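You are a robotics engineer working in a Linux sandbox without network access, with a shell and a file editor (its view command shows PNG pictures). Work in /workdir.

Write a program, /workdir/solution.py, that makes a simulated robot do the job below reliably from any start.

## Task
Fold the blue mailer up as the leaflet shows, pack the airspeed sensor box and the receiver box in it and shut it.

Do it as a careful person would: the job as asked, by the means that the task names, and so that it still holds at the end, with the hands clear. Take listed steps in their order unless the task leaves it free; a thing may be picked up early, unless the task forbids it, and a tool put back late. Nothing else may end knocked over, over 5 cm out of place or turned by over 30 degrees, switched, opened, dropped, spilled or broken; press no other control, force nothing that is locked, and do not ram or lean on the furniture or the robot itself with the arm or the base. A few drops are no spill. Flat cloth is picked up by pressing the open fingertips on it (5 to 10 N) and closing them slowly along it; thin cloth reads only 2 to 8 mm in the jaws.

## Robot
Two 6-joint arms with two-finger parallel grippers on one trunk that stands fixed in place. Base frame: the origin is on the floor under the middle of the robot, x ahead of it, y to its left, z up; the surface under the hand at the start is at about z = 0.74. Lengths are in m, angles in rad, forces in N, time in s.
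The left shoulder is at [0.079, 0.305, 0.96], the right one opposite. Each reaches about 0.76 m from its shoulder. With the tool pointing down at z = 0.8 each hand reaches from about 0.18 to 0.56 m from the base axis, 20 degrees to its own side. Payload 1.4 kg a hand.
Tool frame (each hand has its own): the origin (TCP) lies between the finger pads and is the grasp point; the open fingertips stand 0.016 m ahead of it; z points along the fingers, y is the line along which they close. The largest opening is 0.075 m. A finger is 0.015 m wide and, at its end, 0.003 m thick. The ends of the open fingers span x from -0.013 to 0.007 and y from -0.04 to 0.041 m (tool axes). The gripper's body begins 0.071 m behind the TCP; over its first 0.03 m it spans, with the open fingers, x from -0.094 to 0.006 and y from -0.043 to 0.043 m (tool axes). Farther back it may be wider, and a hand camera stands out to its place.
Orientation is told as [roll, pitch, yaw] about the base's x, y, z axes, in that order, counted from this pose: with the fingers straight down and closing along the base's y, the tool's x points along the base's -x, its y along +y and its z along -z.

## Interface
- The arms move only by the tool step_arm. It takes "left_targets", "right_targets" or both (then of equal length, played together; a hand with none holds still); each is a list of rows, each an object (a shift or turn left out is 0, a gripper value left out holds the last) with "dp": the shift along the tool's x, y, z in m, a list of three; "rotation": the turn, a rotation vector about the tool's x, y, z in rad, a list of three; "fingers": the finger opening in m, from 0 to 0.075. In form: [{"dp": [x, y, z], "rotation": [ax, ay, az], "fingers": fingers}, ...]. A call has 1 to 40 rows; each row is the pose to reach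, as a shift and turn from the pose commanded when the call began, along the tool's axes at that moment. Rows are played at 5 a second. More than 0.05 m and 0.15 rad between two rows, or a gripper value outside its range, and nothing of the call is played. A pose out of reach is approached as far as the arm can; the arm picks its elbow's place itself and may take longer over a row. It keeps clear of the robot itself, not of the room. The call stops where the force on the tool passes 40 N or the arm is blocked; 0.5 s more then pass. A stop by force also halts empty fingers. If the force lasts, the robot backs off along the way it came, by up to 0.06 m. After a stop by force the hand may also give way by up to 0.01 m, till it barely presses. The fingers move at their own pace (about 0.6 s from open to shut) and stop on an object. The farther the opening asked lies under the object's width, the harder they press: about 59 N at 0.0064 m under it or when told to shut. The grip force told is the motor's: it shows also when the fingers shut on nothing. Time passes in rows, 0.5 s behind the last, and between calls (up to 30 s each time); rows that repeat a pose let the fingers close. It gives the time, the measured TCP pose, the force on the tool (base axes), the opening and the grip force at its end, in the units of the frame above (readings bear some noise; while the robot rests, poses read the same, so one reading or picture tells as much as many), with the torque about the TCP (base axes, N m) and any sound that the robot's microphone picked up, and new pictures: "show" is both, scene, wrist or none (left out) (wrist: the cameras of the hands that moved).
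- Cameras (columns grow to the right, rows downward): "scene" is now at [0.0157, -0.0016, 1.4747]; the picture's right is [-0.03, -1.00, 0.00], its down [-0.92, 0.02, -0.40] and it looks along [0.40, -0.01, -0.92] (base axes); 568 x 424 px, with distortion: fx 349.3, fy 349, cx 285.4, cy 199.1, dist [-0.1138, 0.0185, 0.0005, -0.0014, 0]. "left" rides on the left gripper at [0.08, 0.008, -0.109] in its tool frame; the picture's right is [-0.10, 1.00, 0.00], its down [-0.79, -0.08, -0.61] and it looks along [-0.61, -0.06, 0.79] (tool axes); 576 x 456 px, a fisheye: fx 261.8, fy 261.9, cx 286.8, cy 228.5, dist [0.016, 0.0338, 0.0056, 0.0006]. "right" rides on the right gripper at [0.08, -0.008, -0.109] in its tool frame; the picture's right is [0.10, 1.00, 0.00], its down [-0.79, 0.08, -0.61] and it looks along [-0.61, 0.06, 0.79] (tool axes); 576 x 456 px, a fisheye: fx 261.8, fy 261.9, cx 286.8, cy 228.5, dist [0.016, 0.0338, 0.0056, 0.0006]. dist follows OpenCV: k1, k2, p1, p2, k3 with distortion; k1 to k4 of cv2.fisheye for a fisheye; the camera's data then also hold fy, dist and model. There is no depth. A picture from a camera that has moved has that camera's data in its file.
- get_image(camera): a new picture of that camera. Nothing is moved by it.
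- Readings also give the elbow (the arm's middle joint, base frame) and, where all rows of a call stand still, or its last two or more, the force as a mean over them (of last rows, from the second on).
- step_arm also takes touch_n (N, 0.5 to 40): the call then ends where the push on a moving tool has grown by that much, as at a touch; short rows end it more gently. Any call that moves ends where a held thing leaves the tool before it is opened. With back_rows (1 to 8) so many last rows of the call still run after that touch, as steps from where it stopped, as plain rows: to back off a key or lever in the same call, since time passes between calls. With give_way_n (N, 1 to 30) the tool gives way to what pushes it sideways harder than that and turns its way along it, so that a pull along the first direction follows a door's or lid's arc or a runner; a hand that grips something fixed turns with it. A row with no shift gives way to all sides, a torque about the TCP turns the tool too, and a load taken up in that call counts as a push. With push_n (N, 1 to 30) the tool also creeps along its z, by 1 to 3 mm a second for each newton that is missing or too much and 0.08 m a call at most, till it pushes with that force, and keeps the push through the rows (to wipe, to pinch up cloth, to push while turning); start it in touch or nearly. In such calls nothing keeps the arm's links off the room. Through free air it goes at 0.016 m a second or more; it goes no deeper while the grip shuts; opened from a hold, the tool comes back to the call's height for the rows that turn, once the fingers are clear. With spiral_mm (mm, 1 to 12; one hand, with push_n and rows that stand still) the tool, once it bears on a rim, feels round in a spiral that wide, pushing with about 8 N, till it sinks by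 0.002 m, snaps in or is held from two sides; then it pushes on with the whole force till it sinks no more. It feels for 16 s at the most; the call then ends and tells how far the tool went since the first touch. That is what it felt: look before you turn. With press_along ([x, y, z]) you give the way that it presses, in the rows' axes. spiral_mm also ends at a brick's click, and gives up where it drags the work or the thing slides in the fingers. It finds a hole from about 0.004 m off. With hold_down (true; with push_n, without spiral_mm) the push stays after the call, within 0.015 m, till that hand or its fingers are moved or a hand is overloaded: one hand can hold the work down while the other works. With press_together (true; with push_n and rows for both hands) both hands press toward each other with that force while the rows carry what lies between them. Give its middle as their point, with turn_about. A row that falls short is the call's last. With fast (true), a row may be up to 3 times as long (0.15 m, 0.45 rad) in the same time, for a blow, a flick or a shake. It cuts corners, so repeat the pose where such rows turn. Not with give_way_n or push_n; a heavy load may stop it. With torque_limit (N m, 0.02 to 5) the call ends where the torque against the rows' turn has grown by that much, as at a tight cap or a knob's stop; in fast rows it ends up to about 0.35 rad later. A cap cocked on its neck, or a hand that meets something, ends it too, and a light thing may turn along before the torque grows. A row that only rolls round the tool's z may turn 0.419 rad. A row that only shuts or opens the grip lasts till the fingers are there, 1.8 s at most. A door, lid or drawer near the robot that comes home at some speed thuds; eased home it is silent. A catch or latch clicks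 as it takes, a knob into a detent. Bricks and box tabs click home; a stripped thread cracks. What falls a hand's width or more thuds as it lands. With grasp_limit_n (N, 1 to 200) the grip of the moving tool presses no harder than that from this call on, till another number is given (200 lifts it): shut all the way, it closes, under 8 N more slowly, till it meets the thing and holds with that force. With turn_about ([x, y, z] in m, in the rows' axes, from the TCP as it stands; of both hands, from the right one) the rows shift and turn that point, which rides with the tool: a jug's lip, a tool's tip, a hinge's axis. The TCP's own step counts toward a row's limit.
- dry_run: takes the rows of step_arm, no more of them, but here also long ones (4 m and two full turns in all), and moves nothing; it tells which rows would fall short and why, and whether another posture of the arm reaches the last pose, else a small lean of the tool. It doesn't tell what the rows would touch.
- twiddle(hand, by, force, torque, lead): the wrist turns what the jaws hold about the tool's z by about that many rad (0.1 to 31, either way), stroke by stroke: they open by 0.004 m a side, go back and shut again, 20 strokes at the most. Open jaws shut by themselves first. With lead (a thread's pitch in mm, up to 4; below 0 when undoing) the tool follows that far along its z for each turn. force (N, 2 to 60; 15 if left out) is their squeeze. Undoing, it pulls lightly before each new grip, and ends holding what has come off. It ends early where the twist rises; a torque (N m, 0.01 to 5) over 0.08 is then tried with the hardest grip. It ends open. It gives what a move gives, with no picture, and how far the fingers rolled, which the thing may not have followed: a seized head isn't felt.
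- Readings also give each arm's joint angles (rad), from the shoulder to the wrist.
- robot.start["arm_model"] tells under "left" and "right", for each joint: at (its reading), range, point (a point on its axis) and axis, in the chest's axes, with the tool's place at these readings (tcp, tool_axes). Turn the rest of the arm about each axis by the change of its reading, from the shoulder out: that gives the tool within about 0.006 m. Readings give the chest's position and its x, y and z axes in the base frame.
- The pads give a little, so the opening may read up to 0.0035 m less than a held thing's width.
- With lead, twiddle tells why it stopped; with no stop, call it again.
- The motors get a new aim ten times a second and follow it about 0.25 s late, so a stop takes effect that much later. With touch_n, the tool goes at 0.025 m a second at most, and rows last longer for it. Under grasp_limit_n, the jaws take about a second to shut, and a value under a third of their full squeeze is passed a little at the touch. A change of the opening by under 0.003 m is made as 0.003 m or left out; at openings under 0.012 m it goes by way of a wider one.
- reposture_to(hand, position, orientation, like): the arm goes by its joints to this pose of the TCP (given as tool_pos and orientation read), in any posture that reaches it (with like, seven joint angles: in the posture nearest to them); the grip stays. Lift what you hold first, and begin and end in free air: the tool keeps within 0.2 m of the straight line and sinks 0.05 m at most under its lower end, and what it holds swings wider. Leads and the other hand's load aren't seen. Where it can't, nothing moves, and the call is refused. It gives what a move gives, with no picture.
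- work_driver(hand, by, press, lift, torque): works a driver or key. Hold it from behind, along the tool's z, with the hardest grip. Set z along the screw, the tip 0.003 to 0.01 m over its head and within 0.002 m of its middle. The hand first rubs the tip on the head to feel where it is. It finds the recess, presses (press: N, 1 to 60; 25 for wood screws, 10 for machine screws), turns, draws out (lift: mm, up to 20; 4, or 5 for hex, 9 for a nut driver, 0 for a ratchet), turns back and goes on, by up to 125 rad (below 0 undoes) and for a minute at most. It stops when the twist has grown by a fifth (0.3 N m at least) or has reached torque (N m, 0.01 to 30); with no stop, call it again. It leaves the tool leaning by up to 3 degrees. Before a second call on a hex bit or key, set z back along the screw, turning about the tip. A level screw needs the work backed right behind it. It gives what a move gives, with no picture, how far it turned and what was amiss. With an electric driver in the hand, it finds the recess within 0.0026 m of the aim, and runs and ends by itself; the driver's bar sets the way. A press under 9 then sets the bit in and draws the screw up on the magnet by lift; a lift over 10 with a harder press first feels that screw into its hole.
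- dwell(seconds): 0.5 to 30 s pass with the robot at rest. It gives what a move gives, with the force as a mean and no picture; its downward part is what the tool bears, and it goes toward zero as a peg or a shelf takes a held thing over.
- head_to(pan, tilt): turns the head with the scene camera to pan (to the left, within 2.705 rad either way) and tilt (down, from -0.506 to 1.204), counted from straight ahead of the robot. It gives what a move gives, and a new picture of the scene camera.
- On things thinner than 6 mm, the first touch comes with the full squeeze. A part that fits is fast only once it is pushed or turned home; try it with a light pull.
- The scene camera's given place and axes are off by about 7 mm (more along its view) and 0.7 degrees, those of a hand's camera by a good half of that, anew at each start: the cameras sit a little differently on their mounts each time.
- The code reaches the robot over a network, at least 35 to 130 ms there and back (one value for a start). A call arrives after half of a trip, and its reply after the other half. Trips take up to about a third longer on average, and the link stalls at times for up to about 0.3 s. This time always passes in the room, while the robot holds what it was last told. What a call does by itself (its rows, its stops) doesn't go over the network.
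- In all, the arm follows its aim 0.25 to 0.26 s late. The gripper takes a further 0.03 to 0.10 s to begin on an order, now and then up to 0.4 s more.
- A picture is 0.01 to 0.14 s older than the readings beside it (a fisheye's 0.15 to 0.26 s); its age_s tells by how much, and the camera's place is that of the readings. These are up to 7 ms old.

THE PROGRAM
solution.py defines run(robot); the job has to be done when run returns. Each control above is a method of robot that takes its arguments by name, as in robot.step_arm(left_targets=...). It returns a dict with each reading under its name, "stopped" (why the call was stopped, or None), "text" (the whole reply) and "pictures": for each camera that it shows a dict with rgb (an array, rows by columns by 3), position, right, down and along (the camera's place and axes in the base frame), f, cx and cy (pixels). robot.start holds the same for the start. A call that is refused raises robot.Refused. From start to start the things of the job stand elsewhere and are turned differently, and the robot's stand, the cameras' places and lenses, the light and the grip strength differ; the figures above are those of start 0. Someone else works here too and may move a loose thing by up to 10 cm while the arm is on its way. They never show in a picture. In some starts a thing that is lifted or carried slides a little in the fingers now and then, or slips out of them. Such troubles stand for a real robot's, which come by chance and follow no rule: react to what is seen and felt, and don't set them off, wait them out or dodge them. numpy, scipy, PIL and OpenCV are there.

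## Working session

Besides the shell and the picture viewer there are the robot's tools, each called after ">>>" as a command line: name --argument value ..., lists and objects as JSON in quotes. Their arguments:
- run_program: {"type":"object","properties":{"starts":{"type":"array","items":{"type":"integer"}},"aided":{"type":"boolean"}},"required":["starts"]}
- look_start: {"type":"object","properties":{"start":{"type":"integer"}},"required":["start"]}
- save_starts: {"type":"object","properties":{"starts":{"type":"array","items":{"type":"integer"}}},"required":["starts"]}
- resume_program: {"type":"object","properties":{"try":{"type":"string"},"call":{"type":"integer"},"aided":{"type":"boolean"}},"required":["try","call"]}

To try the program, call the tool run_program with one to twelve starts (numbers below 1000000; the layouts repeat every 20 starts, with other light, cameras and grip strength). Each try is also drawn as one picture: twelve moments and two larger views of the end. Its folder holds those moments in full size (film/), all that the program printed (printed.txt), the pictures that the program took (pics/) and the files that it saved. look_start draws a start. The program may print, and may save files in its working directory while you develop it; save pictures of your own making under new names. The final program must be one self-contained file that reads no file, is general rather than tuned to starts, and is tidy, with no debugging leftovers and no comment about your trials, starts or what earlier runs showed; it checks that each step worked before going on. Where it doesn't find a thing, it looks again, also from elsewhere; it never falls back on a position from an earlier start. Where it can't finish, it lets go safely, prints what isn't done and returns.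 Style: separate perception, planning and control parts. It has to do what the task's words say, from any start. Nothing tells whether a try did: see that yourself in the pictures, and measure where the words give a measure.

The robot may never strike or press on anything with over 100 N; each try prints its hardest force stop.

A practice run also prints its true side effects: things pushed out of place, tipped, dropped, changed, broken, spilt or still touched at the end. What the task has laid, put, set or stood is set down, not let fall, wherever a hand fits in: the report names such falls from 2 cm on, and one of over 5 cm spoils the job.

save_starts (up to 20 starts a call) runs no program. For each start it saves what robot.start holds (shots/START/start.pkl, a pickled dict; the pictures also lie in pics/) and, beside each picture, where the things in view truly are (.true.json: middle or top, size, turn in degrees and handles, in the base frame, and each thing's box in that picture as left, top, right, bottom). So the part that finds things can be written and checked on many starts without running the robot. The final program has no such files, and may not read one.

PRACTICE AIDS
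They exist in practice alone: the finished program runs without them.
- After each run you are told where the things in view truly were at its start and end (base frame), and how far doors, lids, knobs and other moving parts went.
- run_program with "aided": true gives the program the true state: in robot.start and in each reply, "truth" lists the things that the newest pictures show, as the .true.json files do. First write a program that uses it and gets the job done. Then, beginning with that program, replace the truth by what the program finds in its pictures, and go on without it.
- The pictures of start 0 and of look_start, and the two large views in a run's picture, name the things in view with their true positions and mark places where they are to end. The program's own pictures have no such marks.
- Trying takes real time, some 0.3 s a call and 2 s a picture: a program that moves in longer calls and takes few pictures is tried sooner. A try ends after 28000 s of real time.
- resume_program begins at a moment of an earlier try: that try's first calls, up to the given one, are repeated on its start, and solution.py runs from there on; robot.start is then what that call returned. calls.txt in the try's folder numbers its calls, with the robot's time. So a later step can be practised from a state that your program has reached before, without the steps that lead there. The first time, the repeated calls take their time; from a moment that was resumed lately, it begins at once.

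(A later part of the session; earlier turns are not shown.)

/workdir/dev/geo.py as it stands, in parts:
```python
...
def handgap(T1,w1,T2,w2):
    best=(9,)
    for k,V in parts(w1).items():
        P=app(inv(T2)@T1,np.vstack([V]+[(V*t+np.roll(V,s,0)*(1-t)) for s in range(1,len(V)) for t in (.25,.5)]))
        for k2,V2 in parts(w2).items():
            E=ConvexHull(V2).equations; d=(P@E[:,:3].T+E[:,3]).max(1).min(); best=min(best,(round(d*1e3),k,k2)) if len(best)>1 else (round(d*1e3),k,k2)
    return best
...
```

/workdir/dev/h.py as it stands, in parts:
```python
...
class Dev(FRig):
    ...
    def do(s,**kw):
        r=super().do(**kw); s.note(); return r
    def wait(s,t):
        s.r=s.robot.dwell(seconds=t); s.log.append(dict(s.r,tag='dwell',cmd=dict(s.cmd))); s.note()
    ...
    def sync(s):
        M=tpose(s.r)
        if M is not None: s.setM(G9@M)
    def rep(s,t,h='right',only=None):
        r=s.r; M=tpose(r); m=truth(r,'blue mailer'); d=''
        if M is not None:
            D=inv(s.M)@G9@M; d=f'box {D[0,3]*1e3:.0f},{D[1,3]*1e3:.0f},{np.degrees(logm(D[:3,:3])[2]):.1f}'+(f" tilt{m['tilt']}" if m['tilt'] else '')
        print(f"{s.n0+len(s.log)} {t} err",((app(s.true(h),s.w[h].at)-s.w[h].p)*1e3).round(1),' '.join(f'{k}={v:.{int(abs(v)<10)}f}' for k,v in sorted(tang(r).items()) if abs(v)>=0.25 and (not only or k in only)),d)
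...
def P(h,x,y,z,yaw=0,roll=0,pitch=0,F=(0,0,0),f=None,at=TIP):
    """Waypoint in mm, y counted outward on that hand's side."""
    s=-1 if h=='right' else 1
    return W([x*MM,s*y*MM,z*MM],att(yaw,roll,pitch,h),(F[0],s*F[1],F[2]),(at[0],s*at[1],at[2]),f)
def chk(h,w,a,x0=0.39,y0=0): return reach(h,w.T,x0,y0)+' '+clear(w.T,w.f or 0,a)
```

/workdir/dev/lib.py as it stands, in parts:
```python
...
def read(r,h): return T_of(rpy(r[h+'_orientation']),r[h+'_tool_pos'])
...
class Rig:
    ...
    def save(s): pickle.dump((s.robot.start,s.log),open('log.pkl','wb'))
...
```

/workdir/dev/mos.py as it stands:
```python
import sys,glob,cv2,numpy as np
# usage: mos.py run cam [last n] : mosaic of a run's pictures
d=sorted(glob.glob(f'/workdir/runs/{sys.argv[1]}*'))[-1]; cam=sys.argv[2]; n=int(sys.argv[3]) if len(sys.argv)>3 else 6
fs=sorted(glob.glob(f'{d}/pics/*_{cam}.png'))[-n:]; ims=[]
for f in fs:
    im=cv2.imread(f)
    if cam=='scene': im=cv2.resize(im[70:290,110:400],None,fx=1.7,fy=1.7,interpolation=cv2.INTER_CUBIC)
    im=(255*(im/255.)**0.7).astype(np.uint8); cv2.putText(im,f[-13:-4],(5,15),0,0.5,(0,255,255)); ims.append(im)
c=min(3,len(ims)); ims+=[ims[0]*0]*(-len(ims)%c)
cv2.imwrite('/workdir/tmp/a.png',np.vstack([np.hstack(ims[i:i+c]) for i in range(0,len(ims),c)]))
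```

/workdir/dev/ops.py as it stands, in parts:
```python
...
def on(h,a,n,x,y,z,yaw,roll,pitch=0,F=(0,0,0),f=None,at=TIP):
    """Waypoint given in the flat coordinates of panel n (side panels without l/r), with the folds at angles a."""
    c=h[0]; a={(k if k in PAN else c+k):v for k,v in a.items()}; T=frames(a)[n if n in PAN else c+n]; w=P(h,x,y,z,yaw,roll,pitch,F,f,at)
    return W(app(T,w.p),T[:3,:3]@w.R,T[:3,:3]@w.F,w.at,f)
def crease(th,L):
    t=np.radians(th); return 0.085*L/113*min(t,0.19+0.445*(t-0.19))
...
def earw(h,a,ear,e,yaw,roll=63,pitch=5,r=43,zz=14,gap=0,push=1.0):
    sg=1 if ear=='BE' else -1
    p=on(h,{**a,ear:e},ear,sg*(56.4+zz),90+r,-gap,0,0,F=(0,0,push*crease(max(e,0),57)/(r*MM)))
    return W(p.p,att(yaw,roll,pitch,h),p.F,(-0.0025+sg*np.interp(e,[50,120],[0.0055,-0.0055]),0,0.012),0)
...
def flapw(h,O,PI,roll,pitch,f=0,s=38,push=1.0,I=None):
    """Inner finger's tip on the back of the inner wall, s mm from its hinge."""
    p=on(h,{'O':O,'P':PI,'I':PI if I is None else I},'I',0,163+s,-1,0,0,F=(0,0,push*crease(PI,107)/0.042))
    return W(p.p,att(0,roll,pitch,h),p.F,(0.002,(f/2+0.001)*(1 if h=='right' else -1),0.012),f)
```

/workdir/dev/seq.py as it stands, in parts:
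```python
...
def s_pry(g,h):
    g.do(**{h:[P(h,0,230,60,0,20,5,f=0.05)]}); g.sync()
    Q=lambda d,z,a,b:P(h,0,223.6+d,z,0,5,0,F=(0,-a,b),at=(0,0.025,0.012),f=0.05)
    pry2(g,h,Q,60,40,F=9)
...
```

```bash
cd /workdir; cat >> dev/seq.py <<'E'
def wallw(h,wall,th,yaw,y=80,r=40,gap=0,push=1.0,roll=62):
    sg=1 if wall=='B' else -1
    p=on(h,{wall:th},wall,sg*(56.4+r),y,-gap,0,0,F=(0,0,push))
    return W(p.p,att(yaw,roll,5,h),p.F,(-0.0025+sg*0.0055,0,0.012),0)
def s_upright(g,h):
    s=1 if h=='left' else -1
    for wall,yaw,y in (('B',12,78),('F',-35,82)):
        w=wallw(h,wall,76,yaw,y,gap=12,push=0); e=wallw(h,wall,80,yaw,y,gap=8,push=0)
        g.do(**{h:[W(w.p+[0,s*0.075,0.0],w.R,at=w.at),w,wallw(h,wall,97,yaw,y)]},ds=0.02); g.rep('97',h,only=K)
        g.do(**{h:[e,W(e.p+[0,s*0.075,0],e.R,at=e.at)]},ds=0.02); g.rep('off',h,only=K)
def rollw(h,O,P_,I,s,r=42,pitch=25,push=1.0,roll=None):
    """Inner fingertip on the inner wall's back, outer one on the outer wall."""
    a={'O':O,'P':P_,'I':I}; sg=1 if h=='left' else -1
    p=on(h,a,'I',0,163+s,-0.5,0,0,F=(0,0,push*crease(I,107)/(s*MM))); q=on(h,a,'O',0,93.2+r,0,0,0).p
    d=(q-p.p)*[1,sg,1]; f=np.hypot(d[1],d[2]); ro=np.degrees(np.arctan2(-d[2],d[1]))
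    return W(p.p,att(0,ro if roll is None else roll,pitch,h),p.F*(0.5 if roll is None else 1),(0.002,-sg*f/2,0.012),f)
E
python - <<'E'
import sys; sys.path.insert(0,'dev')
from seq import *
h='right'
a={'F':78,'B':76,'rBE':78,'rFE':76}
for wall,yaw,y in (('B',12,78),('B',0,78),('F',-35,82),('F',-25,82),('F',-45,82)):
    for th,gap in ((76,12),(90,0)):
        print(wall,yaw,th,chk(h,wallw(h,wall,th,yaw,y,gap=gap),{**a,wall:th},0.41))
hw=P('left',18,55,2.6,90,-10,35,f=0)
for A in ((86,40,30,24),(86,55,42,26),(86,70,56,28),(87,82,70,30),(90,90,90,30)):
    w=rollw(h,*A); print(A,w.p*1e3,w.f,chk(h,w,{'F':84,'B':84,'rO':A[0],'rP':A[1],'rI':A[2],'rBE':88,'rFE':88},0.41),handgap(w.T,w.f,hw.T,0))
E
```

```text
B 12 76 m0.45(j5) ch222 body/rW:-5 root+/rW:4 fin+/rW:4 fin+/rBE:6 fin+/B:6
B 12 90 m0.45(j5) ch200 fin+/B:-0 fin+/rBE:-0 fin-/B:0 fin-/rBE:0 body/rW:1
B 0 76 m0.50(j5) ch199 body/rW:-4 root+/rW:3 fin+/rW:3 fin+/B:4 fin+/rBE:4
B 0 90 m0.50(j5) ch178 body/rW:-4 fin+/rBE:-2 fin+/B:-2 fin-/B:-2 fin-/rBE:-2
F -35 76 m0.02(j4) ch0 fin+/F:7 fin-/rFE:7 fin+/rFE:8 fin-/F:8
F -35 90 m0.15(j4) ch15 fin+/F:2 fin+/rFE:2 fin-/F:3 fin-/rFE:3
F -25 76 m0.25(j4) ch1 fin+/F:6 fin+/rFE:6 fin-/rFE:6 fin-/F:7
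F -25 90 m0.37(j4) ch21 fin+/F:1 fin+/rFE:1 fin-/rFE:2 fin-/F:2
F -45 76 m-0.15(j4) ch0 
F -45 90 m-0.00(j4) ch0 fin+/F:3 fin+/rFE:3 fin-/F:4 fin-/rFE:4
(86, 40, 30, 24) [  0.     -72.4705  81.0728] 0.045433531161100486 m0.67(j3) ch86 fin-/rO:5 fin+/rI:6 fin-/rFE:8 (82, 'fin+', 'body')
(86, 55, 42, 26) [  0.     -66.3362  68.8995] 0.04039639771216917 m0.76(j3) ch86 fin-/rO:4 fin+/rI:5 fin-/rFE:7 root+/rW:7 (76, 'fin+', 'body')
(86, 70, 56, 28) [  0.     -66.7817  53.6602] 0.032411123605413615 m0.92(j3) ch86 fin-/rO:2 fin+/rI:5 fin-/rFE:5 fin-/rP:5 root-/rW:6 (66, 'root+', 'root+')
(87, 82, 70, 30) [  0.     -72.9315  40.804 ] 0.023882800085728927 m1.14(j4) ch86 fin-/rO:-3 fin-/rP:-3 fin-/rFE:3 fin-/rI:3 fin+/rI:4 (41, 'body', 'root+')
(90, 90, 90, 30) [  0.  -84.7  34.4] 0.013238202294873685 m0.43(j4) ch86 fin-/rI:-4 fin-/rP:-1 fin-/rO:2 fin-/rFE:2 root+/L:3 (-6, 'body', 'root+')
```

```bash
cd /workdir; python - <<'E'
import re
s=open('dev/seq.py').read()
s=s.replace("def wallw(h,wall,th,yaw,y=80,r=40,gap=0,push=1.0,roll=62):","def wallw(h,wall,th,yaw,y=80,r=34,gap=0,push=1.0,roll=66):").replace("(('B',12,78),('F',-35,82))","(('B',12,82),('F',-18,82))")
s+='''
def sq(h,z,f,y=90,F=0,pitch=25,roll=0): return P(h,0,y,z,0,roll,pitch,F=(0,0,-F),f=f,at=(0.002,0,0.012))
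def s_raise(g,h):
    S=lambda y,z,F=0:P(h,0,y,z,0,52,15,F=(0,0,F),f=0,at=(0.003,0.002,0.012))
    g.do(**{h:[S(250,45),S(246,8)]}); g.do(**{h:[S(240,1,-1),S(214,1,-1),S(203,12),flapw(h,20,10,52,15)]},ds=0.012); g.rep('20',h,only=K)
    g.do(**{h:[flapw(h,40,12,58,22,s=32),flapw(h,60,14,60,25,0.02,s=26),flapw(h,76,20,60,25,0.04,s=22)]}); g.rep('76',h,only=K)
def s_roll(g,h):
    for A in ((86,40,30,24),(86,55,42,26),(86,70,56,28)):
        g.do(**{h:[rollw(h,*A)]}); g.rep(str(A),h,only=K)
    g.do(**{h:[sq(h,41,0.024,y=86)]}); g.rep('24',h,only=K)
    g.do(**{h:[sq(h,36,0.0)]},hold=5,grasp_limit_n=8,show='wrist'); g.rep('shut',h,only=K); print(g.r[h+'_gripper_width'],g.r[h+'_finger_force'])
    g.do(**{h:[sq(h,34,0.0,F=6)]},hold=3); g.rep('down',h,only=K)
    g.do(**{h:[sq(h,36,0.035)]},hold=5,grasp_limit_n=200); g.do(**{h:[sq(h,110,0.035)]},show='both'); g.rep('off',h,only=K)
'''
open('dev/seq.py','w').write(s)
E
cat > solution.py <<'E'
import sys; sys.path.insert(0,'/workdir/dev')
from seq import *
def run(robot):
    g=Dev(robot,'058',65); h='right'
    try:
        g.sync(); s_upright(g,h); s_pry(g,h); s_raise(g,h); s_roll(g,h)
    finally: g.save()
E
python dev/mock.py
```

```text
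mock ok 21 calls 267 s
```

>>> resume_program --try "058" --call 65 --aided true

```text
refused: try: one of 047_start9, 048_start9, 049_start9, 050_start9, 051_start9, 052_start9, 053_start9, 054_start9, 055_start9, 056_start9, 057_start9, 058_start9
```

>>> resume_program --try "058_start9" --call 65 --aided true

```text
start 9: the program ran to its end; ended at 270 s after 21 calls; force stops 0; side effects: spares is still touched; picture: runs/059_start9/film.png
truly, at the start (base frame, m): blue mailer middle [0.315, -0.036, 0.741], turned -68.0 degrees; airspeed sensor box middle [0.467, 0.218, 0.749], turned -48.0 degrees; blue mailer inside top [0.319, -0.035, 0.743], turned -68.0 degrees; receiver box middle [0.572, -0.236, 0.749], turned -75.0 degrees; carbon tube middle [0.367, 0.462, 0.759], turned 0.0 degrees; spruce stringer middle [0.367, 0.422, 0.758], turned 0.0 degrees; leading edge strip middle [0.367, 0.375, 0.765], turned 0.0 degrees; battery pack middle [0.357, -0.465, 0.75], turned -86.0 degrees; strip holder middle [0.367, 0.38, 0.75], turned -90.0 degrees; trailing edge strip middle [0.367, 0.312, 0.76], turned 0.0 degrees; clamp bar middle [0.337, -0.615, 0.746], turned -90.0 degrees; autopilot middle [0.462, -0.465, 0.748], turned -180.0 degrees; satellite antenna middle [0.552, -0.465, 0.773], turned -90.0 degrees; peg strip middle [0.337, -0.765, 0.749], turned -90.0 degrees; blue mailer right inner wall middle [0.387, -0.217, 0.741], turned to 0.0 degrees (shut 90.0, open 0.0); antenna holder middle [0.552, -0.465, 0.75], turned -90.0 degrees
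truly, at the end (base frame, m): blue mailer middle [0.404, -0.003, 0.741], turned -89.0 degrees; airspeed sensor box middle [0.49, 0.224, 0.749], turned -59.0 degrees; blue mailer inside top [0.408, -0.003, 0.743], turned -89.0 degrees; receiver box middle [0.577, -0.218, 0.749], turned -75.0 degrees; blue mailer right inner wall middle [0.405, -0.113, 0.819], turned to 50.7 degrees (shut 90.0, open 0.0); blue mailer left outer wall middle [0.403, 0.122, 0.742], turned to 0.0 degrees (shut 90.0, open 0.0); blue mailer left back ear middle [0.466, 0.113, 0.771], turned to -0.9 degrees (shut 90.0, open 0.0); blue mailer back wall middle [0.467, -0.002, 0.773], turned to 78.7 degrees (shut 90.0, open 0.0); blue mailer right wall top middle [0.406, -0.136, 0.794], turned to 34.6 degrees (shut 90.0, open 0.0); blue mailer right lid wing middle [0.486, -0.107, 0.857], turned to 2.1 degrees (shut 90.0, open 0.0); blue mailer right front ear middle [0.367, -0.098, 0.776], turned to 77.6 degrees (shut 90.0, open 0.0); blue mailer right back ear middle [0.444, -0.097, 0.776], turned to 77.9 degrees (shut 90.0, open 0.0); blue mailer right outer wall middle [0.405, -0.116, 0.766], turned to 51.4 degrees (shut 90.0, open 0.0); blue mailer left front ear middle [0.34, 0.112, 0.771], turned to -1.0 degrees (shut 90.0, open 0.0); blue mailer front wall middle [0.341, -0.003, 0.772], turned to 78.3 degrees (shut 90.0, open 0.0); blue mailer left wall top middle [0.402, 0.157, 0.742], turned to -0.1 degrees (shut 90.0, open 0.0)
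truly, parts that move: blue mailer right inner wall turns from 90 (shut) to 0 (open) degrees: 0 at the start, 0 to 95.9 on the way, 50.7 at the end; blue mailer right lid wing turns from 90 (shut) to 0 (open) degrees: 14.6 at the start, -4.5 to 14.6 on the way, 2.1 at the end; blue mailer front wall turns from 90 (shut) to 0 (open) degrees: 34 at the start, 33.9 to 138.6 on the way, 78.3 at the end; blue mailer left front ear turns from 90 (shut) to 0 (open) degrees: 0.4 at the start, -7.6 to 0.4 on the way, -1 at the end; blue mailer right back ear turns from 90 (shut) to 0 (open) degrees: 0.1 at the start, -14.3 to 131.4 on the way, 77.9 at the end; blue mailer lid turns from 90 (shut) to 0 (open) degrees: 9.3 at the start, -1.5 to 9.3 on the way, -1.4 at the end; blue mailer left outer wall turns from 90 (shut) to 0 (open) degrees: 0.7 at the start, -4.6 to 0.7 on the way, 0 at the end; blue mailer tuck flap turns from 90 (shut) to 0 (open) degrees: 0 at the start, 0 to 0 on the way, 0 at the end
66 97 err [ 6.7 -1.3 -4.6] B=86 F=78 lBE=-0.9 lFE=-1.0 rBE=78 rFE=76 box -0,0,-0.0
67 off err [ 1.2 -1.7  2. ] B=84 F=78 lBE=-0.9 lFE=-1.0 rBE=78 box -0,0,-0.0
68 97 err [-9.7  0.3 -3.4] B=84 F=92 L=-1.5 lBE=-0.9 lFE=-1.0 rBE=78 rFE=76 box -0,0,-0.0
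69 off err [-2.8  2.2 -3.4] B=84 F=83 L=-1.5 lBE=-0.9 lFE=-1.0 rFE=76 box -0,0,-0.0
74 F9 step8 lift -5.3 0.1 err [ 0.3 -3.3 -1.5] F=83 rI=17 rP=18 box 0,0,-0.1
77 20 err [ 5.  -6.1 -4.5] B=84 F=83 lBE=-0.9 lFE=-1.0 rBE=78 rFE=76 rI=12 rO=16 rP=13 box 0,0,-0.1
78 76 err [ 0.4 -2.5  3. ] B=79 F=78 lBE=-0.9 lFE=-1.0 rBE=87 rFE=87 rI=8.2 rO=81 rP=9.5 box 0,0,-0.1
79 (86, 40, 30, 24) err [ 0.1 -6.1  4.1] B=79 F=78 lBE=-0.9 lFE=-1.0 rBE=107 rFE=105 rI=14 rO=93 rP=19 box 0,0,-0.1
80 (86, 55, 42, 26) err [ 1.  -1.6  4.7] B=79 F=77 lBE=-0.9 lFE=-1.0 rBE=105 rFE=102 rI=14 rO=93 rP=59 box 0,0,-0.1
81 (86, 70, 56, 28) err [ 3.5  2.8 12. ] B=79 F=78 lBE=-0.9 lFE=-1.0 rBE=106 rFE=105 rI=26 rO=93 rP=69 box 0,0,-0.1
82 24 err [ 5.8  5.8 17.1] B=79 F=78 lBE=-0.9 lFE=-1.0 rBE=98 rFE=99 rI=64 rO=92 rP=61 box 0,0,-0.1
83 shut err [ 6.5  6.5 20.4] B=79 F=78 lBE=-0.9 lFE=-1.0 rBE=97 rFE=97 rI=84 rO=92 rP=57 box 0,0,-0.1
0.018 5.1
84 down err [ 7.   5.6 16.6] B=79 F=78 lBE=-0.9 lFE=-1.0 rBE=95 rFE=95 rI=96 rO=91 rP=55 box 0,0,-0.1
86 off err [-2.3 -1.5 -3. ] B=79 F=78 lBE=-0.9 lFE=-1.0 rBE=78 rFE=78 rI=51 rO=51 rP=35 box 0,0,-0.1
```

```bash
cd /workdir; cat dev/wr.py; python dev/wr.py 059 | tail -14; python dev/mos.py 059 right 2; ls runs/059_start9/film runs/059_start9/pics
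```

```text
import sys; sys.path.insert(0,'/workdir/dev')
from ops import *
st,log=pickle.load(open(glob.glob(f'/workdir/runs/{sys.argv[1]}*')[0]+'/log.pkl','rb'))
for i,r in enumerate(log):
    o=f'{i+1} '
    for h in HANDS:
        k=KIN[h]; q,_=k.ik(read(r,h),joints(r,h),4); qc,_=k.ik(r['cmd'][h],q); T,J=k.jac(q); tau=KP*(qc-q)
        F=np.linalg.lstsq(J[:3].T,tau,rcond=None)[0]
        o+=f"{h[0]} F{F.round(1)} res{(tau-J[:3].T@F).round(1)} ft{r[h+'_ft_force']} | "
    print(o)
8 l F[  1.2  -1.1 -22.2] res[ 0.   0.  -0.2  0.4  0.1  0. ] ft[-0.6, -0.6, 20.7] | r F[ 0.7  8.5 -4.6] res[-0.1  0.2 -0.2  0.3 -0.1 -0. ] ft[0.9, -8.4, 4.3] | 
9 l F[  1.2  -1.1 -22.2] res[ 0.   0.  -0.2  0.4  0.1  0. ] ft[-1.8, -0.4, 20.9] | r F[ 0.5  7.2 -1.5] res[-0.2  0.1 -0.2  0.2 -0.3  0. ] ft[-0.4, -6.8, 1.7] | 
10 l F[  1.2  -1.1 -22.2] res[ 0.   0.  -0.2  0.4  0.1  0. ] ft[-0.3, 1.1, 21.2] | r F[1.8 0.3 0.4] res[-0.1  0.3 -0.5  0.5 -0.2 -0. ] ft[2.0, 1.0, -0.7] | 
11 l F[  1.2  -1.  -22.1] res[ 0.   0.  -0.2  0.4  0.1  0. ] ft[-1.6, 0.3, 22.0] | r F[-1.   0.2 -0. ] res[-0.  -0.1  0.2 -0.2 -0.   0. ] ft[-1.4, 0.9, 0.2] | 
12 l F[  1.3  -1.1 -22.2] res[ 0.   0.  -0.2  0.4  0.1  0. ] ft[-0.5, 1.1, 22.7] | r F[-1.8  0.8  1.5] res[-0.1  0.   0.1 -0.3 -0.2 -0. ] ft[0.7, -2.0, -0.8] | 
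13 l F[  1.3  -1.1 -22.2] res[ 0.   0.  -0.2  0.4  0.1  0. ] ft[-1.5, -0.9, 20.8] | r F[ 2.2  3.3 -4.1] res[-0.1  0.2 -0.1 -0.2 -0.4  0.2] ft[0.0, -0.2, 0.7] | 
14 l F[  1.3  -1.2 -22.2] res[ 0.   0.  -0.2  0.4  0.1  0. ] ft[-0.7, -0.1, 21.0] | r F[ 4.6  7.2 -6.4] res[-0.1  0.2 -0.2  0.2 -0.4  0.1] ft[-0.8, -3.6, 1.8] | 
15 l F[  1.3  -1.1 -22.2] res[ 0.   0.  -0.2  0.4  0.1  0. ] ft[-1.7, 0.1, 21.4] | r F[ 2.6  3.4 -4.7] res[-0.   0.  -0.2  0.3 -0.  -0. ] ft[-0.9, -2.6, 2.6] | 
16 l F[  1.1  -1.1 -22. ] res[ 0.   0.  -0.2  0.4  0.1  0. ] ft[0.3, 0.4, 21.5] | r F[ 3.   2.5 -7.7] res[ 0.   0.  -0.1  0.2  0.1 -0. ] ft[-2.1, -2.6, 4.4] | 
17 l F[  1.1  -1.1 -22. ] res[ 0.   0.  -0.2  0.4  0.1  0. ] ft[-0.8, 1.2, 22.2] | r F[ 4.2  2.1 -9.8] res[ 0.1  0.2 -0.4  0.5  0.1 -0.1] ft[-1.3, -1.0, 6.0] | 
18 l F[  1.1  -1.1 -22. ] res[ 0.   0.  -0.2  0.4  0.1  0. ] ft[-0.9, 0.2, 22.1] | r F[  3.    0.7 -10.1] res[-0.  -0.1  0.1 -0.2 -0.  -0. ] ft[-2.4, -0.5, 9.2] | 
19 l F[  1.1  -1.1 -22. ] res[ 0.   0.  -0.2  0.4  0.1  0. ] ft[-0.9, 0.4, 21.9] | r F[  2.7   0.9 -14.3] res[-0.   0.  -0.1  0.1 -0.   0. ] ft[-2.1, -0.7, 13.0] | 
20 l F[  1.2  -1.1 -22.2] res[ 0.   0.  -0.2  0.4  0.1  0. ] ft[-1.2, 0.4, 21.6] | r F[ 1.7  0.8 -4.6] res[ 0.1  0.2 -0.3  0.4  0.1 -0. ] ft[-1.2, -0.3, 2.0] | 
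21 l F[  1.3  -1.1 -22.2] res[ 0.   0.  -0.2  0.4  0.1  0. ] ft[-1.3, -0.4, 21.4] | r F[ 1.5  1.  -0. ] res[ 0.   0.3 -0.4  0.5  0.1 -0. ] ft[-0.3, 0.3, -0.3] | 
runs/059_start9/film:
00_81s.png
01_87s.png
02_126s.png
03_138s.png
04_146s.png
05_187s.png
06_199s.png
07_226s.png
08_238s.png
09_252s.png
10_270s.png
11_270s.png

runs/059_start9/pics:
113_right.json
113_right.png
117_right.json
117_right.png
117_scene.json
117_scene.png
```

View /workdir/tmp/a.png

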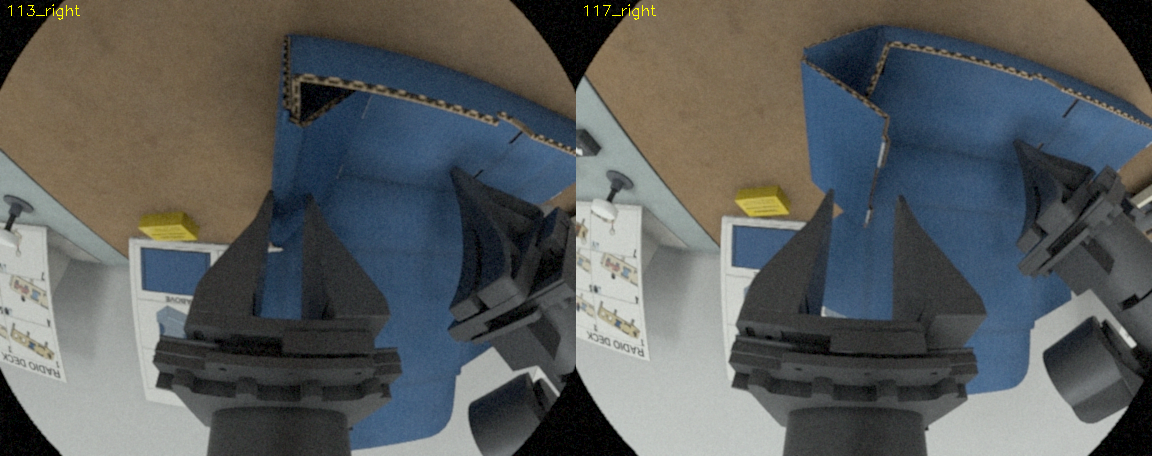

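```bash
cd /workdir; cat >> dev/seq.py <<'E'
def earpath(h,a,ear):
    wall=ear[0]; A=lambda e:{**a,wall:np.interp(e,[0,90],[a[wall],84])}
    yaws=(12,12,5,-5,-15,-24,-28,-30) if ear=='BE' else (-15,-15,-15,-12,-10,-8,-5,-3)
    return [earw(h,A(e),ear,e,y,62,zz=z,gap=0 if e else 12,push=(e>0)+1.5*(e>140)) for e,y,z in zip((0,15,40,65,90,112,130,146),yaws,(32,32,30,26,22,18,16,16))]
def s_ears(g,h):
    a={'F':84,'B':84}
    g.do(**{h:[P(h,-60,120,120,70,0,25),P(h,0,200,90,20,45,10),P(h,70,175,40,12,62,5)]})
    for ear in ('BE','FE'):
        ws=earpath(h,a,ear); w=ws[0]; s=1 if h=='left' else -1
        g.do(**{h:[W(w.p+[0,s*0.035,0.005],w.R,at=w.at),w]})
        g.do(**{h:ws[1:]}); g.rep('140',h,only=K); g.wait(30); g.rep('held',h,only=K)
        yaw=-25 if ear=='BE' else -8
        g.do(**{h:[earw(h,a,ear,122,yaw,60,zz=14),earw(h,a,ear,100,yaw,58,zz=12,push=0.5),P(h,0,125,18,yaw,58,5),P(h,0,170,40,yaw,58,5)]}); g.rep('off',h,only=K)
def s_roll(g,h):
    for A in ((88,50,14,22),(88,75,20,22),(88,82,45,27),(88,86,66,32)):
        g.do(**{h:[rollw(h,*A,r=36,push=2)]}); g.rep(str(A),h,only=K)
    g.do(**{h:[sq(h,30,0.024,y=86,F=2)]}); g.rep('24',h,only=K)
    g.do(**{h:[sq(h,28,0.0)]},hold=5,grasp_limit_n=15,show='wrist'); g.rep('shut',h,only=K); print(g.r[h+'_gripper_width'],g.r[h+'_finger_force'])
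    g.do(**{h:[sq(h,26,0.0,F=6)]},hold=3); g.rep('down',h,only=K)
    g.do(**{h:[sq(h,30,0.035)]},hold=5,grasp_limit_n=200); g.do(**{h:[sq(h,110,0.035)]},show='both'); g.rep('off',h,only=K)
E
python - <<'E'
import sys; sys.path.insert(0,'dev')
from seq import *
h='right'
for ear in ('BE','FE'):
    for w,e in list(zip(earpath(h,{'F':84,'B':84},ear),(0,15,40,65,90,112,130,140)))[-2:]:
        print(ear,e,chk(h,w,{'F':84,'B':84,'rBE':84,'r'+ear:e},0.41))
for A in ((88,50,14,22),(88,75,20,22),(88,82,45,27),(88,86,66,32)):
    w=rollw(h,*A,r=36); print(A,w.p*1e3,w.f,np.degrees(np.arccos(-(w.R@Ry(-25))[2,2])),chk(h,w,{'F':84,'B':84,'rO':A[0],'rP':A[1],'rI':A[2],'rBE':88,'rFE':88},0.41))
E
cat > solution.py <<'E'
import sys; sys.path.insert(0,'/workdir/dev')
from seq import *
def run(robot):
    g=Dev(robot,'059',56); h='right'
    try:
        g.sync(); s_ears(g,h); s_upright(g,h); s_pry(g,h); s_raise(g,h); s_roll(g,h)
    finally: g.save()
E
python dev/mock.py
```

```text
BE 130 m0.54(j4) ch104 fin+/rBE:7 fin-/rBE:7
BE 140 m0.53(j4) ch111 fin+/rBE:2 fin-/rBE:3 body/rW:7
FE 130 m0.58(j5) ch88 fin+/rBE:-2 fin-/rBE:-0 fin+/rFE:4 fin-/rFE:4 body/rW:5
FE 140 m0.58(j5) ch83 fin+/rBE:-1 fin+/rFE:-0 fin-/rBE:0 fin-/rFE:1 root+/rW:6
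(88, 50, 14, 22) [  0.     -71.8433  80.7624] 0.04966522191713545 71.97193755751488 m0.66(j3) ch86 fin+/rI:5 fin-/rO:5 fin-/rFE:7
(88, 75, 20, 22) [  0.     -66.9309  66.9666] 0.04141218853305892 63.42244287148072 m0.72(j3) ch86 fin+/rI:4 fin-/rO:5 fin-/rFE:6 root+/rW:7
(88, 82, 45, 27) [  0.     -65.6544  51.5129] 0.033316751360671526 54.496760181734 m0.86(j3) ch86 fin-/rO:3 fin+/rI:3 fin-/rFE:5 root-/rW:6 root+/rW:7
(88, 86, 66, 32) [  0.     -71.18    38.2491] 0.024596582892536956 50.0410517006251 m1.10(j3) ch86 fin-/rO:0 fin-/rP:0 fin-/rFE:3 fin-/rBE:3 fin+/rI:4
mock ok 31 calls 306 s
```

>>> resume_program --try "059_start9" --call 56 --aided true

```text
start 9: the program ran to its end; ended at 310 s after 31 calls; force stops 0; side effects: spares is still touched; picture: runs/060_start9/film.png
truly, at the start (base frame, m): blue mailer middle [0.315, -0.036, 0.741], turned -68.0 degrees; airspeed sensor box middle [0.467, 0.218, 0.749], turned -48.0 degrees; blue mailer inside top [0.319, -0.035, 0.743], turned -68.0 degrees; receiver box middle [0.572, -0.236, 0.749], turned -75.0 degrees; carbon tube middle [0.367, 0.462, 0.759], turned 0.0 degrees; spruce stringer middle [0.367, 0.422, 0.758], turned 0.0 degrees; leading edge strip middle [0.367, 0.375, 0.765], turned 0.0 degrees; battery pack middle [0.357, -0.465, 0.75], turned -86.0 degrees; strip holder middle [0.367, 0.38, 0.75], turned -90.0 degrees; trailing edge strip middle [0.367, 0.312, 0.76], turned 0.0 degrees; clamp bar middle [0.337, -0.615, 0.746], turned -90.0 degrees; autopilot middle [0.462, -0.465, 0.748], turned -180.0 degrees; satellite antenna middle [0.552, -0.465, 0.773], turned -90.0 degrees; peg strip middle [0.337, -0.765, 0.749], turned -90.0 degrees; blue mailer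 right inner wall middle [0.387, -0.217, 0.741], turned to 0.0 degrees (shut 90.0, open 0.0); antenna holder middle [0.552, -0.465, 0.75], turned -90.0 degrees
truly, at the end (base frame, m): blue mailer middle [0.404, -0.002, 0.741], turned -89.0 degrees; airspeed sensor box middle [0.49, 0.224, 0.749], turned -59.0 degrees; blue mailer inside top [0.408, -0.002, 0.743], turned -89.0 degrees; receiver box middle [0.577, -0.218, 0.749], turned -75.0 degrees; blue mailer right inner wall middle [0.405, -0.11, 0.815], turned to 44.8 degrees (shut 90.0, open 0.0); blue mailer left outer wall middle [0.403, 0.123, 0.742], turned to 0.0 degrees (shut 90.0, open 0.0); blue mailer left back ear middle [0.463, 0.113, 0.771], turned to -0.9 degrees (shut 90.0, open 0.0); blue mailer back wall middle [0.464, -0.002, 0.773], turned to 83.5 degrees (shut 90.0, open 0.0); blue mailer right lid wing middle [0.476, -0.107, 0.859], turned to 2.1 degrees (shut 90.0, open 0.0); blue mailer right wall top middle [0.405, -0.135, 0.794], turned to 48.3 degrees (shut 90.0, open 0.0); blue mailer right front ear middle [0.37, -0.093, 0.775], turned to 88.0 degrees (shut 90.0, open 0.0); blue mailer left front ear middle [0.342, 0.112, 0.771], turned to -1.0 degrees (shut 90.0, open 0.0); blue mailer right back ear middle [0.44, -0.093, 0.774], turned to 88.0 degrees (shut 90.0, open 0.0); blue mailer right outer wall middle [0.405, -0.116, 0.766], turned to 50.3 degrees (shut 90.0, open 0.0); blue mailer front wall middle [0.344, -0.003, 0.772], turned to 82.7 degrees (shut 90.0, open 0.0); blue mailer left wall top middle [0.403, 0.158, 0.742], turned to -0.1 degrees (shut 90.0, open 0.0)
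truly, parts that move: blue mailer right inner wall turns from 90 (shut) to 0 (open) degrees: 0 at the start, 0 to 82 on the way, 44.8 at the end; blue mailer right lid wing turns from 90 (shut) to 0 (open) degrees: 14.6 at the start, -4.5 to 14.6 on the way, 2.1 at the end; blue mailer front wall turns from 90 (shut) to 0 (open) degrees: 34 at the start, 33.9 to 138.6 on the way, 82.7 at the end; blue mailer left front ear turns from 90 (shut) to 0 (open) degrees: 0.4 at the start, -7.6 to 0.4 on the way, -1 at the end; blue mailer right back ear turns from 90 (shut) to 0 (open) degrees: 0.1 at the start, -14.3 to 153.6 on the way, 88 at the end; blue mailer lid turns from 90 (shut) to 0 (open) degrees: 9.3 at the start, -1.4 to 9.3 on the way, -1.4 at the end; blue mailer left outer wall turns from 90 (shut) to 0 (open) degrees: 0.7 at the start, -4.6 to 0.7 on the way, 0 at the end; blue mailer tuck flap turns from 90 (shut) to 0 (open) degrees: 0 at the start, 0 to 0 on the way, 0 at the end
59 140 err [ 6.7 -0.4  8.3] B=71 F=82 L=0.9 lBE=-0.9 lFE=-1.0 rBE=153 rFE=-1.0 box -0,0,-0.0
60 held err [ 7.1 -0.3  8.2] B=71 F=82 L=0.9 lBE=-0.9 lFE=-1.0 rBE=154 rFE=-1.0 box -0,0,-0.0
61 off err [-1.4  0.5 -2.7] B=71 F=82 lBE=-0.9 lFE=-1.0 rBE=92 rFE=-1.0 box -0,0,-0.0
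63 140 err [-10.6   2.9  -1.2] B=71 F=77 L=0.9 lBE=-0.9 lFE=-1.0 rBE=92 rFE=156 box 0,-0,0.0
64 held err [-11.4   3.   -1.6] B=71 F=77 L=0.9 lBE=-0.9 lFE=-1.0 rBE=92 rFE=158 box 0,-0,-0.0
65 off err [-2.   0.2 -4.3] B=71 F=77 lBE=-0.9 lFE=-1.0 rBE=92 rFE=95 box 0,-0,-0.0
66 97 err [ 6.3 -2.  -4.7] B=86 F=77 lBE=-0.9 lFE=-1.0 rBE=92 rFE=95 box -0,0,-0.5
67 off err [ 0.3 -2.6 -0.1] B=84 F=77 lBE=-0.9 lFE=-1.0 rBE=92 box -0,0,-0.5
68 97 err [-10.    0.6  -3.8] B=84 F=92 L=-1.4 lBE=-0.9 lFE=-1.0 rBE=92 rFE=95 box 0,0,-0.2
69 off err [-3.1  2.1 -3.7] B=84 F=83 L=-1.4 lBE=-0.9 lFE=-1.0 rFE=95 box 0,0,-0.2
74 F9 step8 lift -5.2 0.1 err [ 0.6 -4.2 -2.6] F=83 rI=16 rP=17 box 0,-0,0.0
77 20 err [ 5.1 -7.5 -4.9] B=84 F=83 L=-1.4 lBE=-0.9 lFE=-1.0 rBE=92 rI=11 rO=15 rP=14 box 0,0,0.1
78 76 err [ 0.6 -2.5  2.3] B=84 F=83 lBE=-0.9 lFE=-1.0 rBE=92 rFE=95 rI=6.6 rO=81 rP=9.0 box 0,0,0.1
79 (88, 50, 14, 22) err [ 0.2 -6.4  4.7] B=83 F=83 lBE=-0.9 lFE=-1.0 rBE=107 rFE=106 rI=13 rO=92 rP=24 box 0,0,0.1
80 (88, 75, 20, 22) err [ 0.8 -2.   4.7] B=83 F=82 lBE=-0.9 lFE=-1.0 rBE=108 rFE=105 rI=12 rO=92 rP=65 box 0,0,0.1
81 (88, 82, 45, 27) err [4.8 0.6 9.1] B=83 F=82 lBE=-0.9 lFE=-1.0 rBE=101 rFE=99 rI=29 rO=91 rP=80 box 0,0,0.1
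82 (88, 86, 66, 32) err [6.9 0.4 7.7] B=83 F=83 lBE=-0.9 lFE=-1.0 rBE=89 rFE=89 rI=62 rO=88 rP=86 box 0,0,0.1
83 24 err [7.3 4.2 8.3] B=83 F=83 lBE=-0.9 lFE=-1.0 rBE=90 rFE=90 rI=68 rO=89 rP=86 box 0,0,0.1
84 shut err [8.1 4.8 9.2] B=84 F=84 lBE=-0.9 lFE=-1.0 rBE=90 rFE=90 rI=80 rO=89 rP=86 box 0,0,0.1
0.0166 8.7
85 down err [ 7.5  4.9 10.6] B=84 F=84 lBE=-0.9 lFE=-1.0 rBE=91 rFE=91 rI=82 rO=90 rP=84 box 0,0,0.1
87 off err [-2.6 -0.2 -2.3] B=84 F=83 lBE=-0.9 lFE=-1.0 rBE=88 rFE=88 rI=45 rO=50 rP=48 box 0,0,0.1
```

```bash
cd /workdir; cat > solution.py <<'E'
import sys; sys.path.insert(0,'/workdir/dev')
from seq import *
def run(robot):
    g=Dev(robot,'060',83); h='right'; K=('rO','rP','rI','B','F')
    def rep(t): g.rep(t+f" w{g.r[h+'_gripper_width']*1e3:.1f} f{g.r[h+'_finger_force']} ft{g.r[h+'_ft_force']}",h,only=K)
    try:
        g.do(right=[sq(h,24,0.024,y=86)]); rep('deep')
        g.do(right=[sq(h,24,0.0,y=88)],hold=8,grasp_limit_n=10); rep('shut')
        g.do(right=[sq(h,32,0.0,y=88,F=-2)],hold=3,ds=0.003); rep('lift')
        g.wait(3); rep('wait')
        g.do(right=[sq(h,30,0.0,y=90)],hold=8,grasp_limit_n=30); rep('30N')
        g.wait(3); rep('wait')
        g.do(right=[sq(h,28,0.0,F=10)],hold=3); rep('down'); print(g.r['text'][:1500])
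        g.wait(3); rep('wait')
        g.do(right=[sq(h,30,0.03)],hold=5,grasp_limit_n=200); rep('open')
    finally: g.save()
E
python dev/mock.py
```

```text
mock ok 9 calls 324 s
```

>>> resume_program --try "060_start9" --call 83 --aided true

```text
start 9: the program ran to its end; ended at 326 s after 9 calls; force stops 0; side effects: spares is still touched; spares right inner is still touched; picture: runs/061_start9/film.png
truly, at the start (base frame, m): blue mailer middle [0.315, -0.036, 0.741], turned -68.0 degrees; airspeed sensor box middle [0.467, 0.218, 0.749], turned -48.0 degrees; blue mailer inside top [0.319, -0.035, 0.743], turned -68.0 degrees; receiver box middle [0.572, -0.236, 0.749], turned -75.0 degrees; carbon tube middle [0.367, 0.462, 0.759], turned 0.0 degrees; spruce stringer middle [0.367, 0.422, 0.758], turned 0.0 degrees; leading edge strip middle [0.367, 0.375, 0.765], turned 0.0 degrees; battery pack middle [0.357, -0.465, 0.75], turned -86.0 degrees; strip holder middle [0.367, 0.38, 0.75], turned -90.0 degrees; trailing edge strip middle [0.367, 0.312, 0.76], turned 0.0 degrees; clamp bar middle [0.337, -0.615, 0.746], turned -90.0 degrees; autopilot middle [0.462, -0.465, 0.748], turned -180.0 degrees; satellite antenna middle [0.552, -0.465, 0.773], turned -90.0 degrees; peg strip middle [0.337, -0.765, 0.749], turned -90.0 degrees; blue mailer right inner wall middle [0.387, -0.217, 0.741], turned to 0.0 degrees (shut 90.0, open 0.0); antenna holder middle [0.552, -0.465, 0.75], turned -90.0 degrees
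truly, at the end (base frame, m): blue mailer middle [0.404, -0.002, 0.741], turned -89.0 degrees; airspeed sensor box middle [0.49, 0.224, 0.749], turned -59.0 degrees; blue mailer inside top [0.408, -0.002, 0.743], turned -89.0 degrees; receiver box middle [0.577, -0.218, 0.749], turned -75.0 degrees; blue mailer right outer wall middle [0.405, -0.096, 0.773], turned to 89.1 degrees (shut 90.0, open 0.0); blue mailer right inner wall middle [0.405, -0.084, 0.777], turned to 99.3 degrees (shut 90.0, open 0.0); blue mailer right wall top middle [0.405, -0.093, 0.806], turned to 69.8 degrees (shut 90.0, open 0.0); blue mailer right front ear middle [0.369, -0.093, 0.775], turned to 89.3 degrees (shut 90.0, open 0.0); blue mailer right back ear middle [0.44, -0.092, 0.774], turned to 89.4 degrees (shut 90.0, open 0.0); blue mailer left outer wall middle [0.403, 0.123, 0.742], turned to 0.0 degrees (shut 90.0, open 0.0); blue mailer left back ear middle [0.463, 0.113, 0.771], turned to -0.9 degrees (shut 90.0, open 0.0); blue mailer back wall middle [0.464, -0.002, 0.773], turned to 83.6 degrees (shut 90.0, open 0.0); blue mailer left front ear middle [0.342, 0.112, 0.771], turned to -1.0 degrees (shut 90.0, open 0.0); blue mailer front wall middle [0.344, -0.003, 0.772], turned to 82.6 degrees (shut 90.0, open 0.0); blue mailer left wall top middle [0.403, 0.158, 0.742], turned to -0.1 degrees (shut 90.0, open 0.0); blue mailer right lid wing middle [0.475, -0.107, 0.859], turned to 2.1 degrees (shut 90.0, open 0.0)
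truly, parts that move: blue mailer right inner wall turns from 90 (shut) to 0 (open) degrees: 0 at the start, 0 to 110.6 on the way, 99.3 at the end; blue mailer left outer wall turns from 90 (shut) to 0 (open) degrees: 0 at the start, 0 to 0 on the way, 0 at the end; blue mailer left back ear turns from 90 (shut) to 0 (open) degrees: -0.9 at the start, -0.9 to -0.9 on the way, -0.9 at the end; blue mailer back wall turns from 90 (shut) to 0 (open) degrees: 82.6 at the start, 71.2 to 86.3 on the way, 83.6 at the end; blue mailer left front ear turns from 90 (shut) to 0 (open) degrees: -1 at the start, -1 to -1 on the way, -1 at the end; blue mailer front wall turns from 90 (shut) to 0 (open) degrees: 82.5 at the start, 76.9 to 92.4 on the way, 82.6 at the end; blue mailer left wall top turns from 90 (shut) to 0 (open) degrees: -0.1 at the start, -0.1 to -0.1 on the way, -0.1 at the end; blue mailer right front ear turns from 90 (shut) to 0 (open) degrees: -1 at the start, -1 to 158.2 on the way, 89.3 at the end
84 deep w23.0 f1.4 ft[-0.7, 0.0, 2.5] err [8.2 4.4 9.3] B=84 F=83 rI=71 rO=89 box 0,0,0.1
85 shut w17.6 f13.0 ft[-0.9, -1.2, 3.2] err [8.5 4.7 9.1] B=84 F=84 rI=80 rO=90 box 0,0,0.1
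86 lift w17.6 f10.5 ft[1.7, 0.2, -2.2] err [8.7 4.4 1.7] B=84 F=83 rI=82 rO=90 box 0,0,0.1
87 wait w17.3 f9.9 ft[1.8, 0.3, -1.7] err [8.7 4.4 1.7] B=84 F=83 rI=83 rO=90 box 0,0,0.1
88 30N w15.1 f26.4 ft[2.0, -1.0, 2.3] err [8.4 5.5 3.6] B=84 F=83 rI=93 rO=90 box 0,0,0.1
89 wait w14.4 f26.7 ft[1.5, -0.5, 2.1] err [8.5 5.1 3.6] B=84 F=83 rI=96 rO=90 box 0,0,0.1
90 down w12.6 f26.1 ft[0.1, -0.7, 11.5] err [7.3 3.9 4.6] B=84 F=83 rI=102 rO=90 box 0,0,0.1
time: 319.9
left_tool_pos: [0.4138, 0.0544, 0.7579]
left_orientation: [0.227, -0.635, -1.716]
left_ft_force: [-0.3, 0.5, 20.7]
left_mean force: [-0.34, 0.26, 20.55]
left_wrist_torque: [-0.03, 0.01, 0.02]
left_gripper_width: 0.0
left_finger_force: 43.6
left_joint angles: [0.504, 0.63, 0.0, 2.054, -0.028, 1.091, -1.016]
left_elbow: [0.214, 0.2151, 1.1728]
right_tool_pos: [0.4117, -0.0932, 0.7848]
right_orientation: [0.028, -0.424, -0.044]
right_ft_force: [0.1, -0.7, 11.5]
right_mean force: [0.55, -0.63, 12.27]
right_wrist_torque: [0.24, -0.02, 0.02]
right_gripper_width: 0.0126
right_finger_force: 26.1
right_joint angles: [0.562, 0.56, 0.0, 1.939, 0.272, 1.782, 0.56]
right_elbow: [0.196, -0.2148, 1.1839]
right joints allow a turn about the tool's z of: [1.396, -2.793]
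chest position: [-0.0003, 0.0001, 0.96]
chest axes: [[1.0, 0.0, 0.0005], [0.0, 1.0, 0.0], [-0.0005, 0.0, 1.0]]
head pan, tilt: [-0.276, 1.061]
91 wait w8.6 f27.2 ft[0.1, 0.3, 10.2] err [7.3 1.7 4.2] B=84 F=83 rI=111 rO=90 box 0,0,0.1
92 open w29.9 f0.4 ft[-1.0, 0.4, 0.3] err [-1.6 -1.1 -2.5] B=84 F=83 rI=99 rO=89 box 0,0,0.1
```

```bash
cd /workdir; cat > solution.py <<'E'
import sys; sys.path.insert(0,'/workdir/dev')
from seq import *
def run(robot):
    g=Dev(robot,'061',91); h='right'; K=('rO','rP','rI','B','F')
    def rep(t): g.rep(t+f" w{g.r[h+'_gripper_width']*1e3:.1f} f{g.r[h+'_finger_force']} ft{g.r[h+'_ft_force']}",h,only=K)
    try:
        g.do(right=[sq(h,28,0.0,F=10)],hold=5,grasp_limit_n=10); rep('10N')
        g.do(right=[sq(h,26,0.0,F=12)],hold=5,grasp_limit_n=5); rep('5N')
        g.wait(3); rep('wait')
        g.do(right=[sq(h,18,0.0,F=12)],hold=5,ds=0.003); rep('wipe')
        g.do(right=[sq(h,30,0.03)],hold=5,grasp_limit_n=200); rep('open')
        g.do(right=[sq(h,100,0.03)],show='wrist'); rep('up')
    finally: g.save()
E
python dev/mock.py
```

```text
mock ok 6 calls 336 s
```

>>> resume_program --try "061_start9" --call 91 --aided true

```text
start 9: the program ran to its end; ended at 337 s after 6 calls; force stops 0; side effects: spares is still touched; picture: runs/062_start9/film.png
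truly, at the start (base frame, m): blue mailer middle [0.315, -0.036, 0.741], turned -68.0 degrees; airspeed sensor box middle [0.467, 0.218, 0.749], turned -48.0 degrees; blue mailer inside top [0.319, -0.035, 0.743], turned -68.0 degrees; receiver box middle [0.572, -0.236, 0.749], turned -75.0 degrees; carbon tube middle [0.367, 0.462, 0.759], turned 0.0 degrees; spruce stringer middle [0.367, 0.422, 0.758], turned 0.0 degrees; leading edge strip middle [0.367, 0.375, 0.765], turned 0.0 degrees; battery pack middle [0.357, -0.465, 0.75], turned -86.0 degrees; strip holder middle [0.367, 0.38, 0.75], turned -90.0 degrees; trailing edge strip middle [0.367, 0.312, 0.76], turned 0.0 degrees; clamp bar middle [0.337, -0.615, 0.746], turned -90.0 degrees; autopilot middle [0.462, -0.465, 0.748], turned -180.0 degrees; satellite antenna middle [0.552, -0.465, 0.773], turned -90.0 degrees; peg strip middle [0.337, -0.765, 0.749], turned -90.0 degrees; blue mailer right inner wall middle [0.387, -0.217, 0.741], turned to 0.0 degrees (shut 90.0, open 0.0); antenna holder middle [0.552, -0.465, 0.75], turned -90.0 degrees
truly, at the end (base frame, m): blue mailer middle [0.404, -0.003, 0.741], turned -90.0 degrees; airspeed sensor box middle [0.49, 0.224, 0.749], turned -59.0 degrees; blue mailer inside top [0.408, -0.003, 0.743], turned -90.0 degrees; receiver box middle [0.577, -0.218, 0.749], turned -75.0 degrees; blue mailer right wall top middle [0.405, -0.093, 0.805], turned to 76.3 degrees (shut 90.0, open 0.0); blue mailer left outer wall middle [0.403, 0.122, 0.742], turned to 0.0 degrees (shut 90.0, open 0.0); blue mailer left back ear middle [0.463, 0.113, 0.771], turned to -0.9 degrees (shut 90.0, open 0.0); blue mailer right lid wing middle [0.475, -0.107, 0.859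], turned to 2.1 degrees (shut 90.0, open 0.0); blue mailer back wall middle [0.464, -0.002, 0.773], turned to 83.6 degrees (shut 90.0, open 0.0); blue mailer right inner wall middle [0.405, -0.089, 0.775], turned to 102.8 degrees (shut 90.0, open 0.0); blue mailer right outer wall middle [0.405, -0.096, 0.773], turned to 89.7 degrees (shut 90.0, open 0.0); blue mailer right front ear middle [0.369, -0.093, 0.775], turned to 89.5 degrees (shut 90.0, open 0.0); blue mailer right back ear middle [0.44, -0.092, 0.774], turned to 89.5 degrees (shut 90.0, open 0.0); blue mailer left front ear middle [0.342, 0.112, 0.771], turned to -1.0 degrees (shut 90.0, open 0.0); blue mailer front wall middle [0.344, -0.003, 0.772], turned to 82.9 degrees (shut 90.0, open 0.0); blue mailer left wall top middle [0.403, 0.157, 0.742], turned to -0.1 degrees (shut 90.0, open 0.0)
truly, parts that move: blue mailer right inner wall turns from 90 (shut) to 0 (open) degrees: 0 at the start, 0 to 110.6 on the way, 102.8 at the end; blue mailer right wall top turns from 90 (shut) to 0 (open) degrees: 86.3 at the start, 69.4 to 86.9 on the way, 76.3 at the end; blue mailer right outer wall turns from 90 (shut) to 0 (open) degrees: 88.8 at the start, 88.8 to 90.5 on the way, 89.7 at the end; blue mailer right back ear turns from 90 (shut) to 0 (open) degrees: 89.7 at the start, 89.5 to 91 on the way, 89.5 at the end; blue mailer right front ear turns from 90 (shut) to 0 (open) degrees: 89.7 at the start, 89.5 to 91.5 on the way, 89.5 at the end; blue mailer left outer wall turns from 90 (shut) to 0 (open) degrees: 0 at the start, 0 to 0 on the way, 0 at the end; blue mailer left back ear turns from 90 (shut) to 0 (open) degrees: -0.9 at the start, -0.9 to -0.9 on the way, -0.9 at the end; blue mailer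 back wall turns from 90 (shut) to 0 (open) degrees: 83.4 at the start, 83.4 to 83.6 on the way, 83.6 at the end
92 10N w9.0 f12.9 ft[0.5, 0.4, 10.3] err [7.3 1.7 4.2] B=84 F=83 rI=110 rO=90 rP=70 box 0,0,0.1
93 5N w9.4 f6.8 ft[1.6, 1.3, 9.2] err [7.  0.6 2.5] B=84 F=83 rI=105 rO=90 rP=75 box 0,0,0.1
94 wait w9.4 f7.8 ft[0.9, -0.1, 10.3] err [7.  0.6 2.3] B=84 F=83 rI=104 rO=90 rP=76 box 0,0,0.1
95 wipe w9.4 f7.2 ft[1.2, -0.5, 10.2] err [6.3 1.2 2.1] B=84 F=83 rI=103 rO=90 rP=77 box 0,0,0.1
96 open w29.9 f0.1 ft[0.1, 1.0, 0.4] err [-1.1 -0.2 -1.5] B=84 F=83 rI=103 rO=90 rP=76 box 0,0,0.0
97 up w29.9 f0.0 ft[-0.1, -0.1, -0.7] err [ 0.5  1.1 -2.4] B=84 F=83 rI=103 rO=90 rP=76 box 0,0,0.0
```

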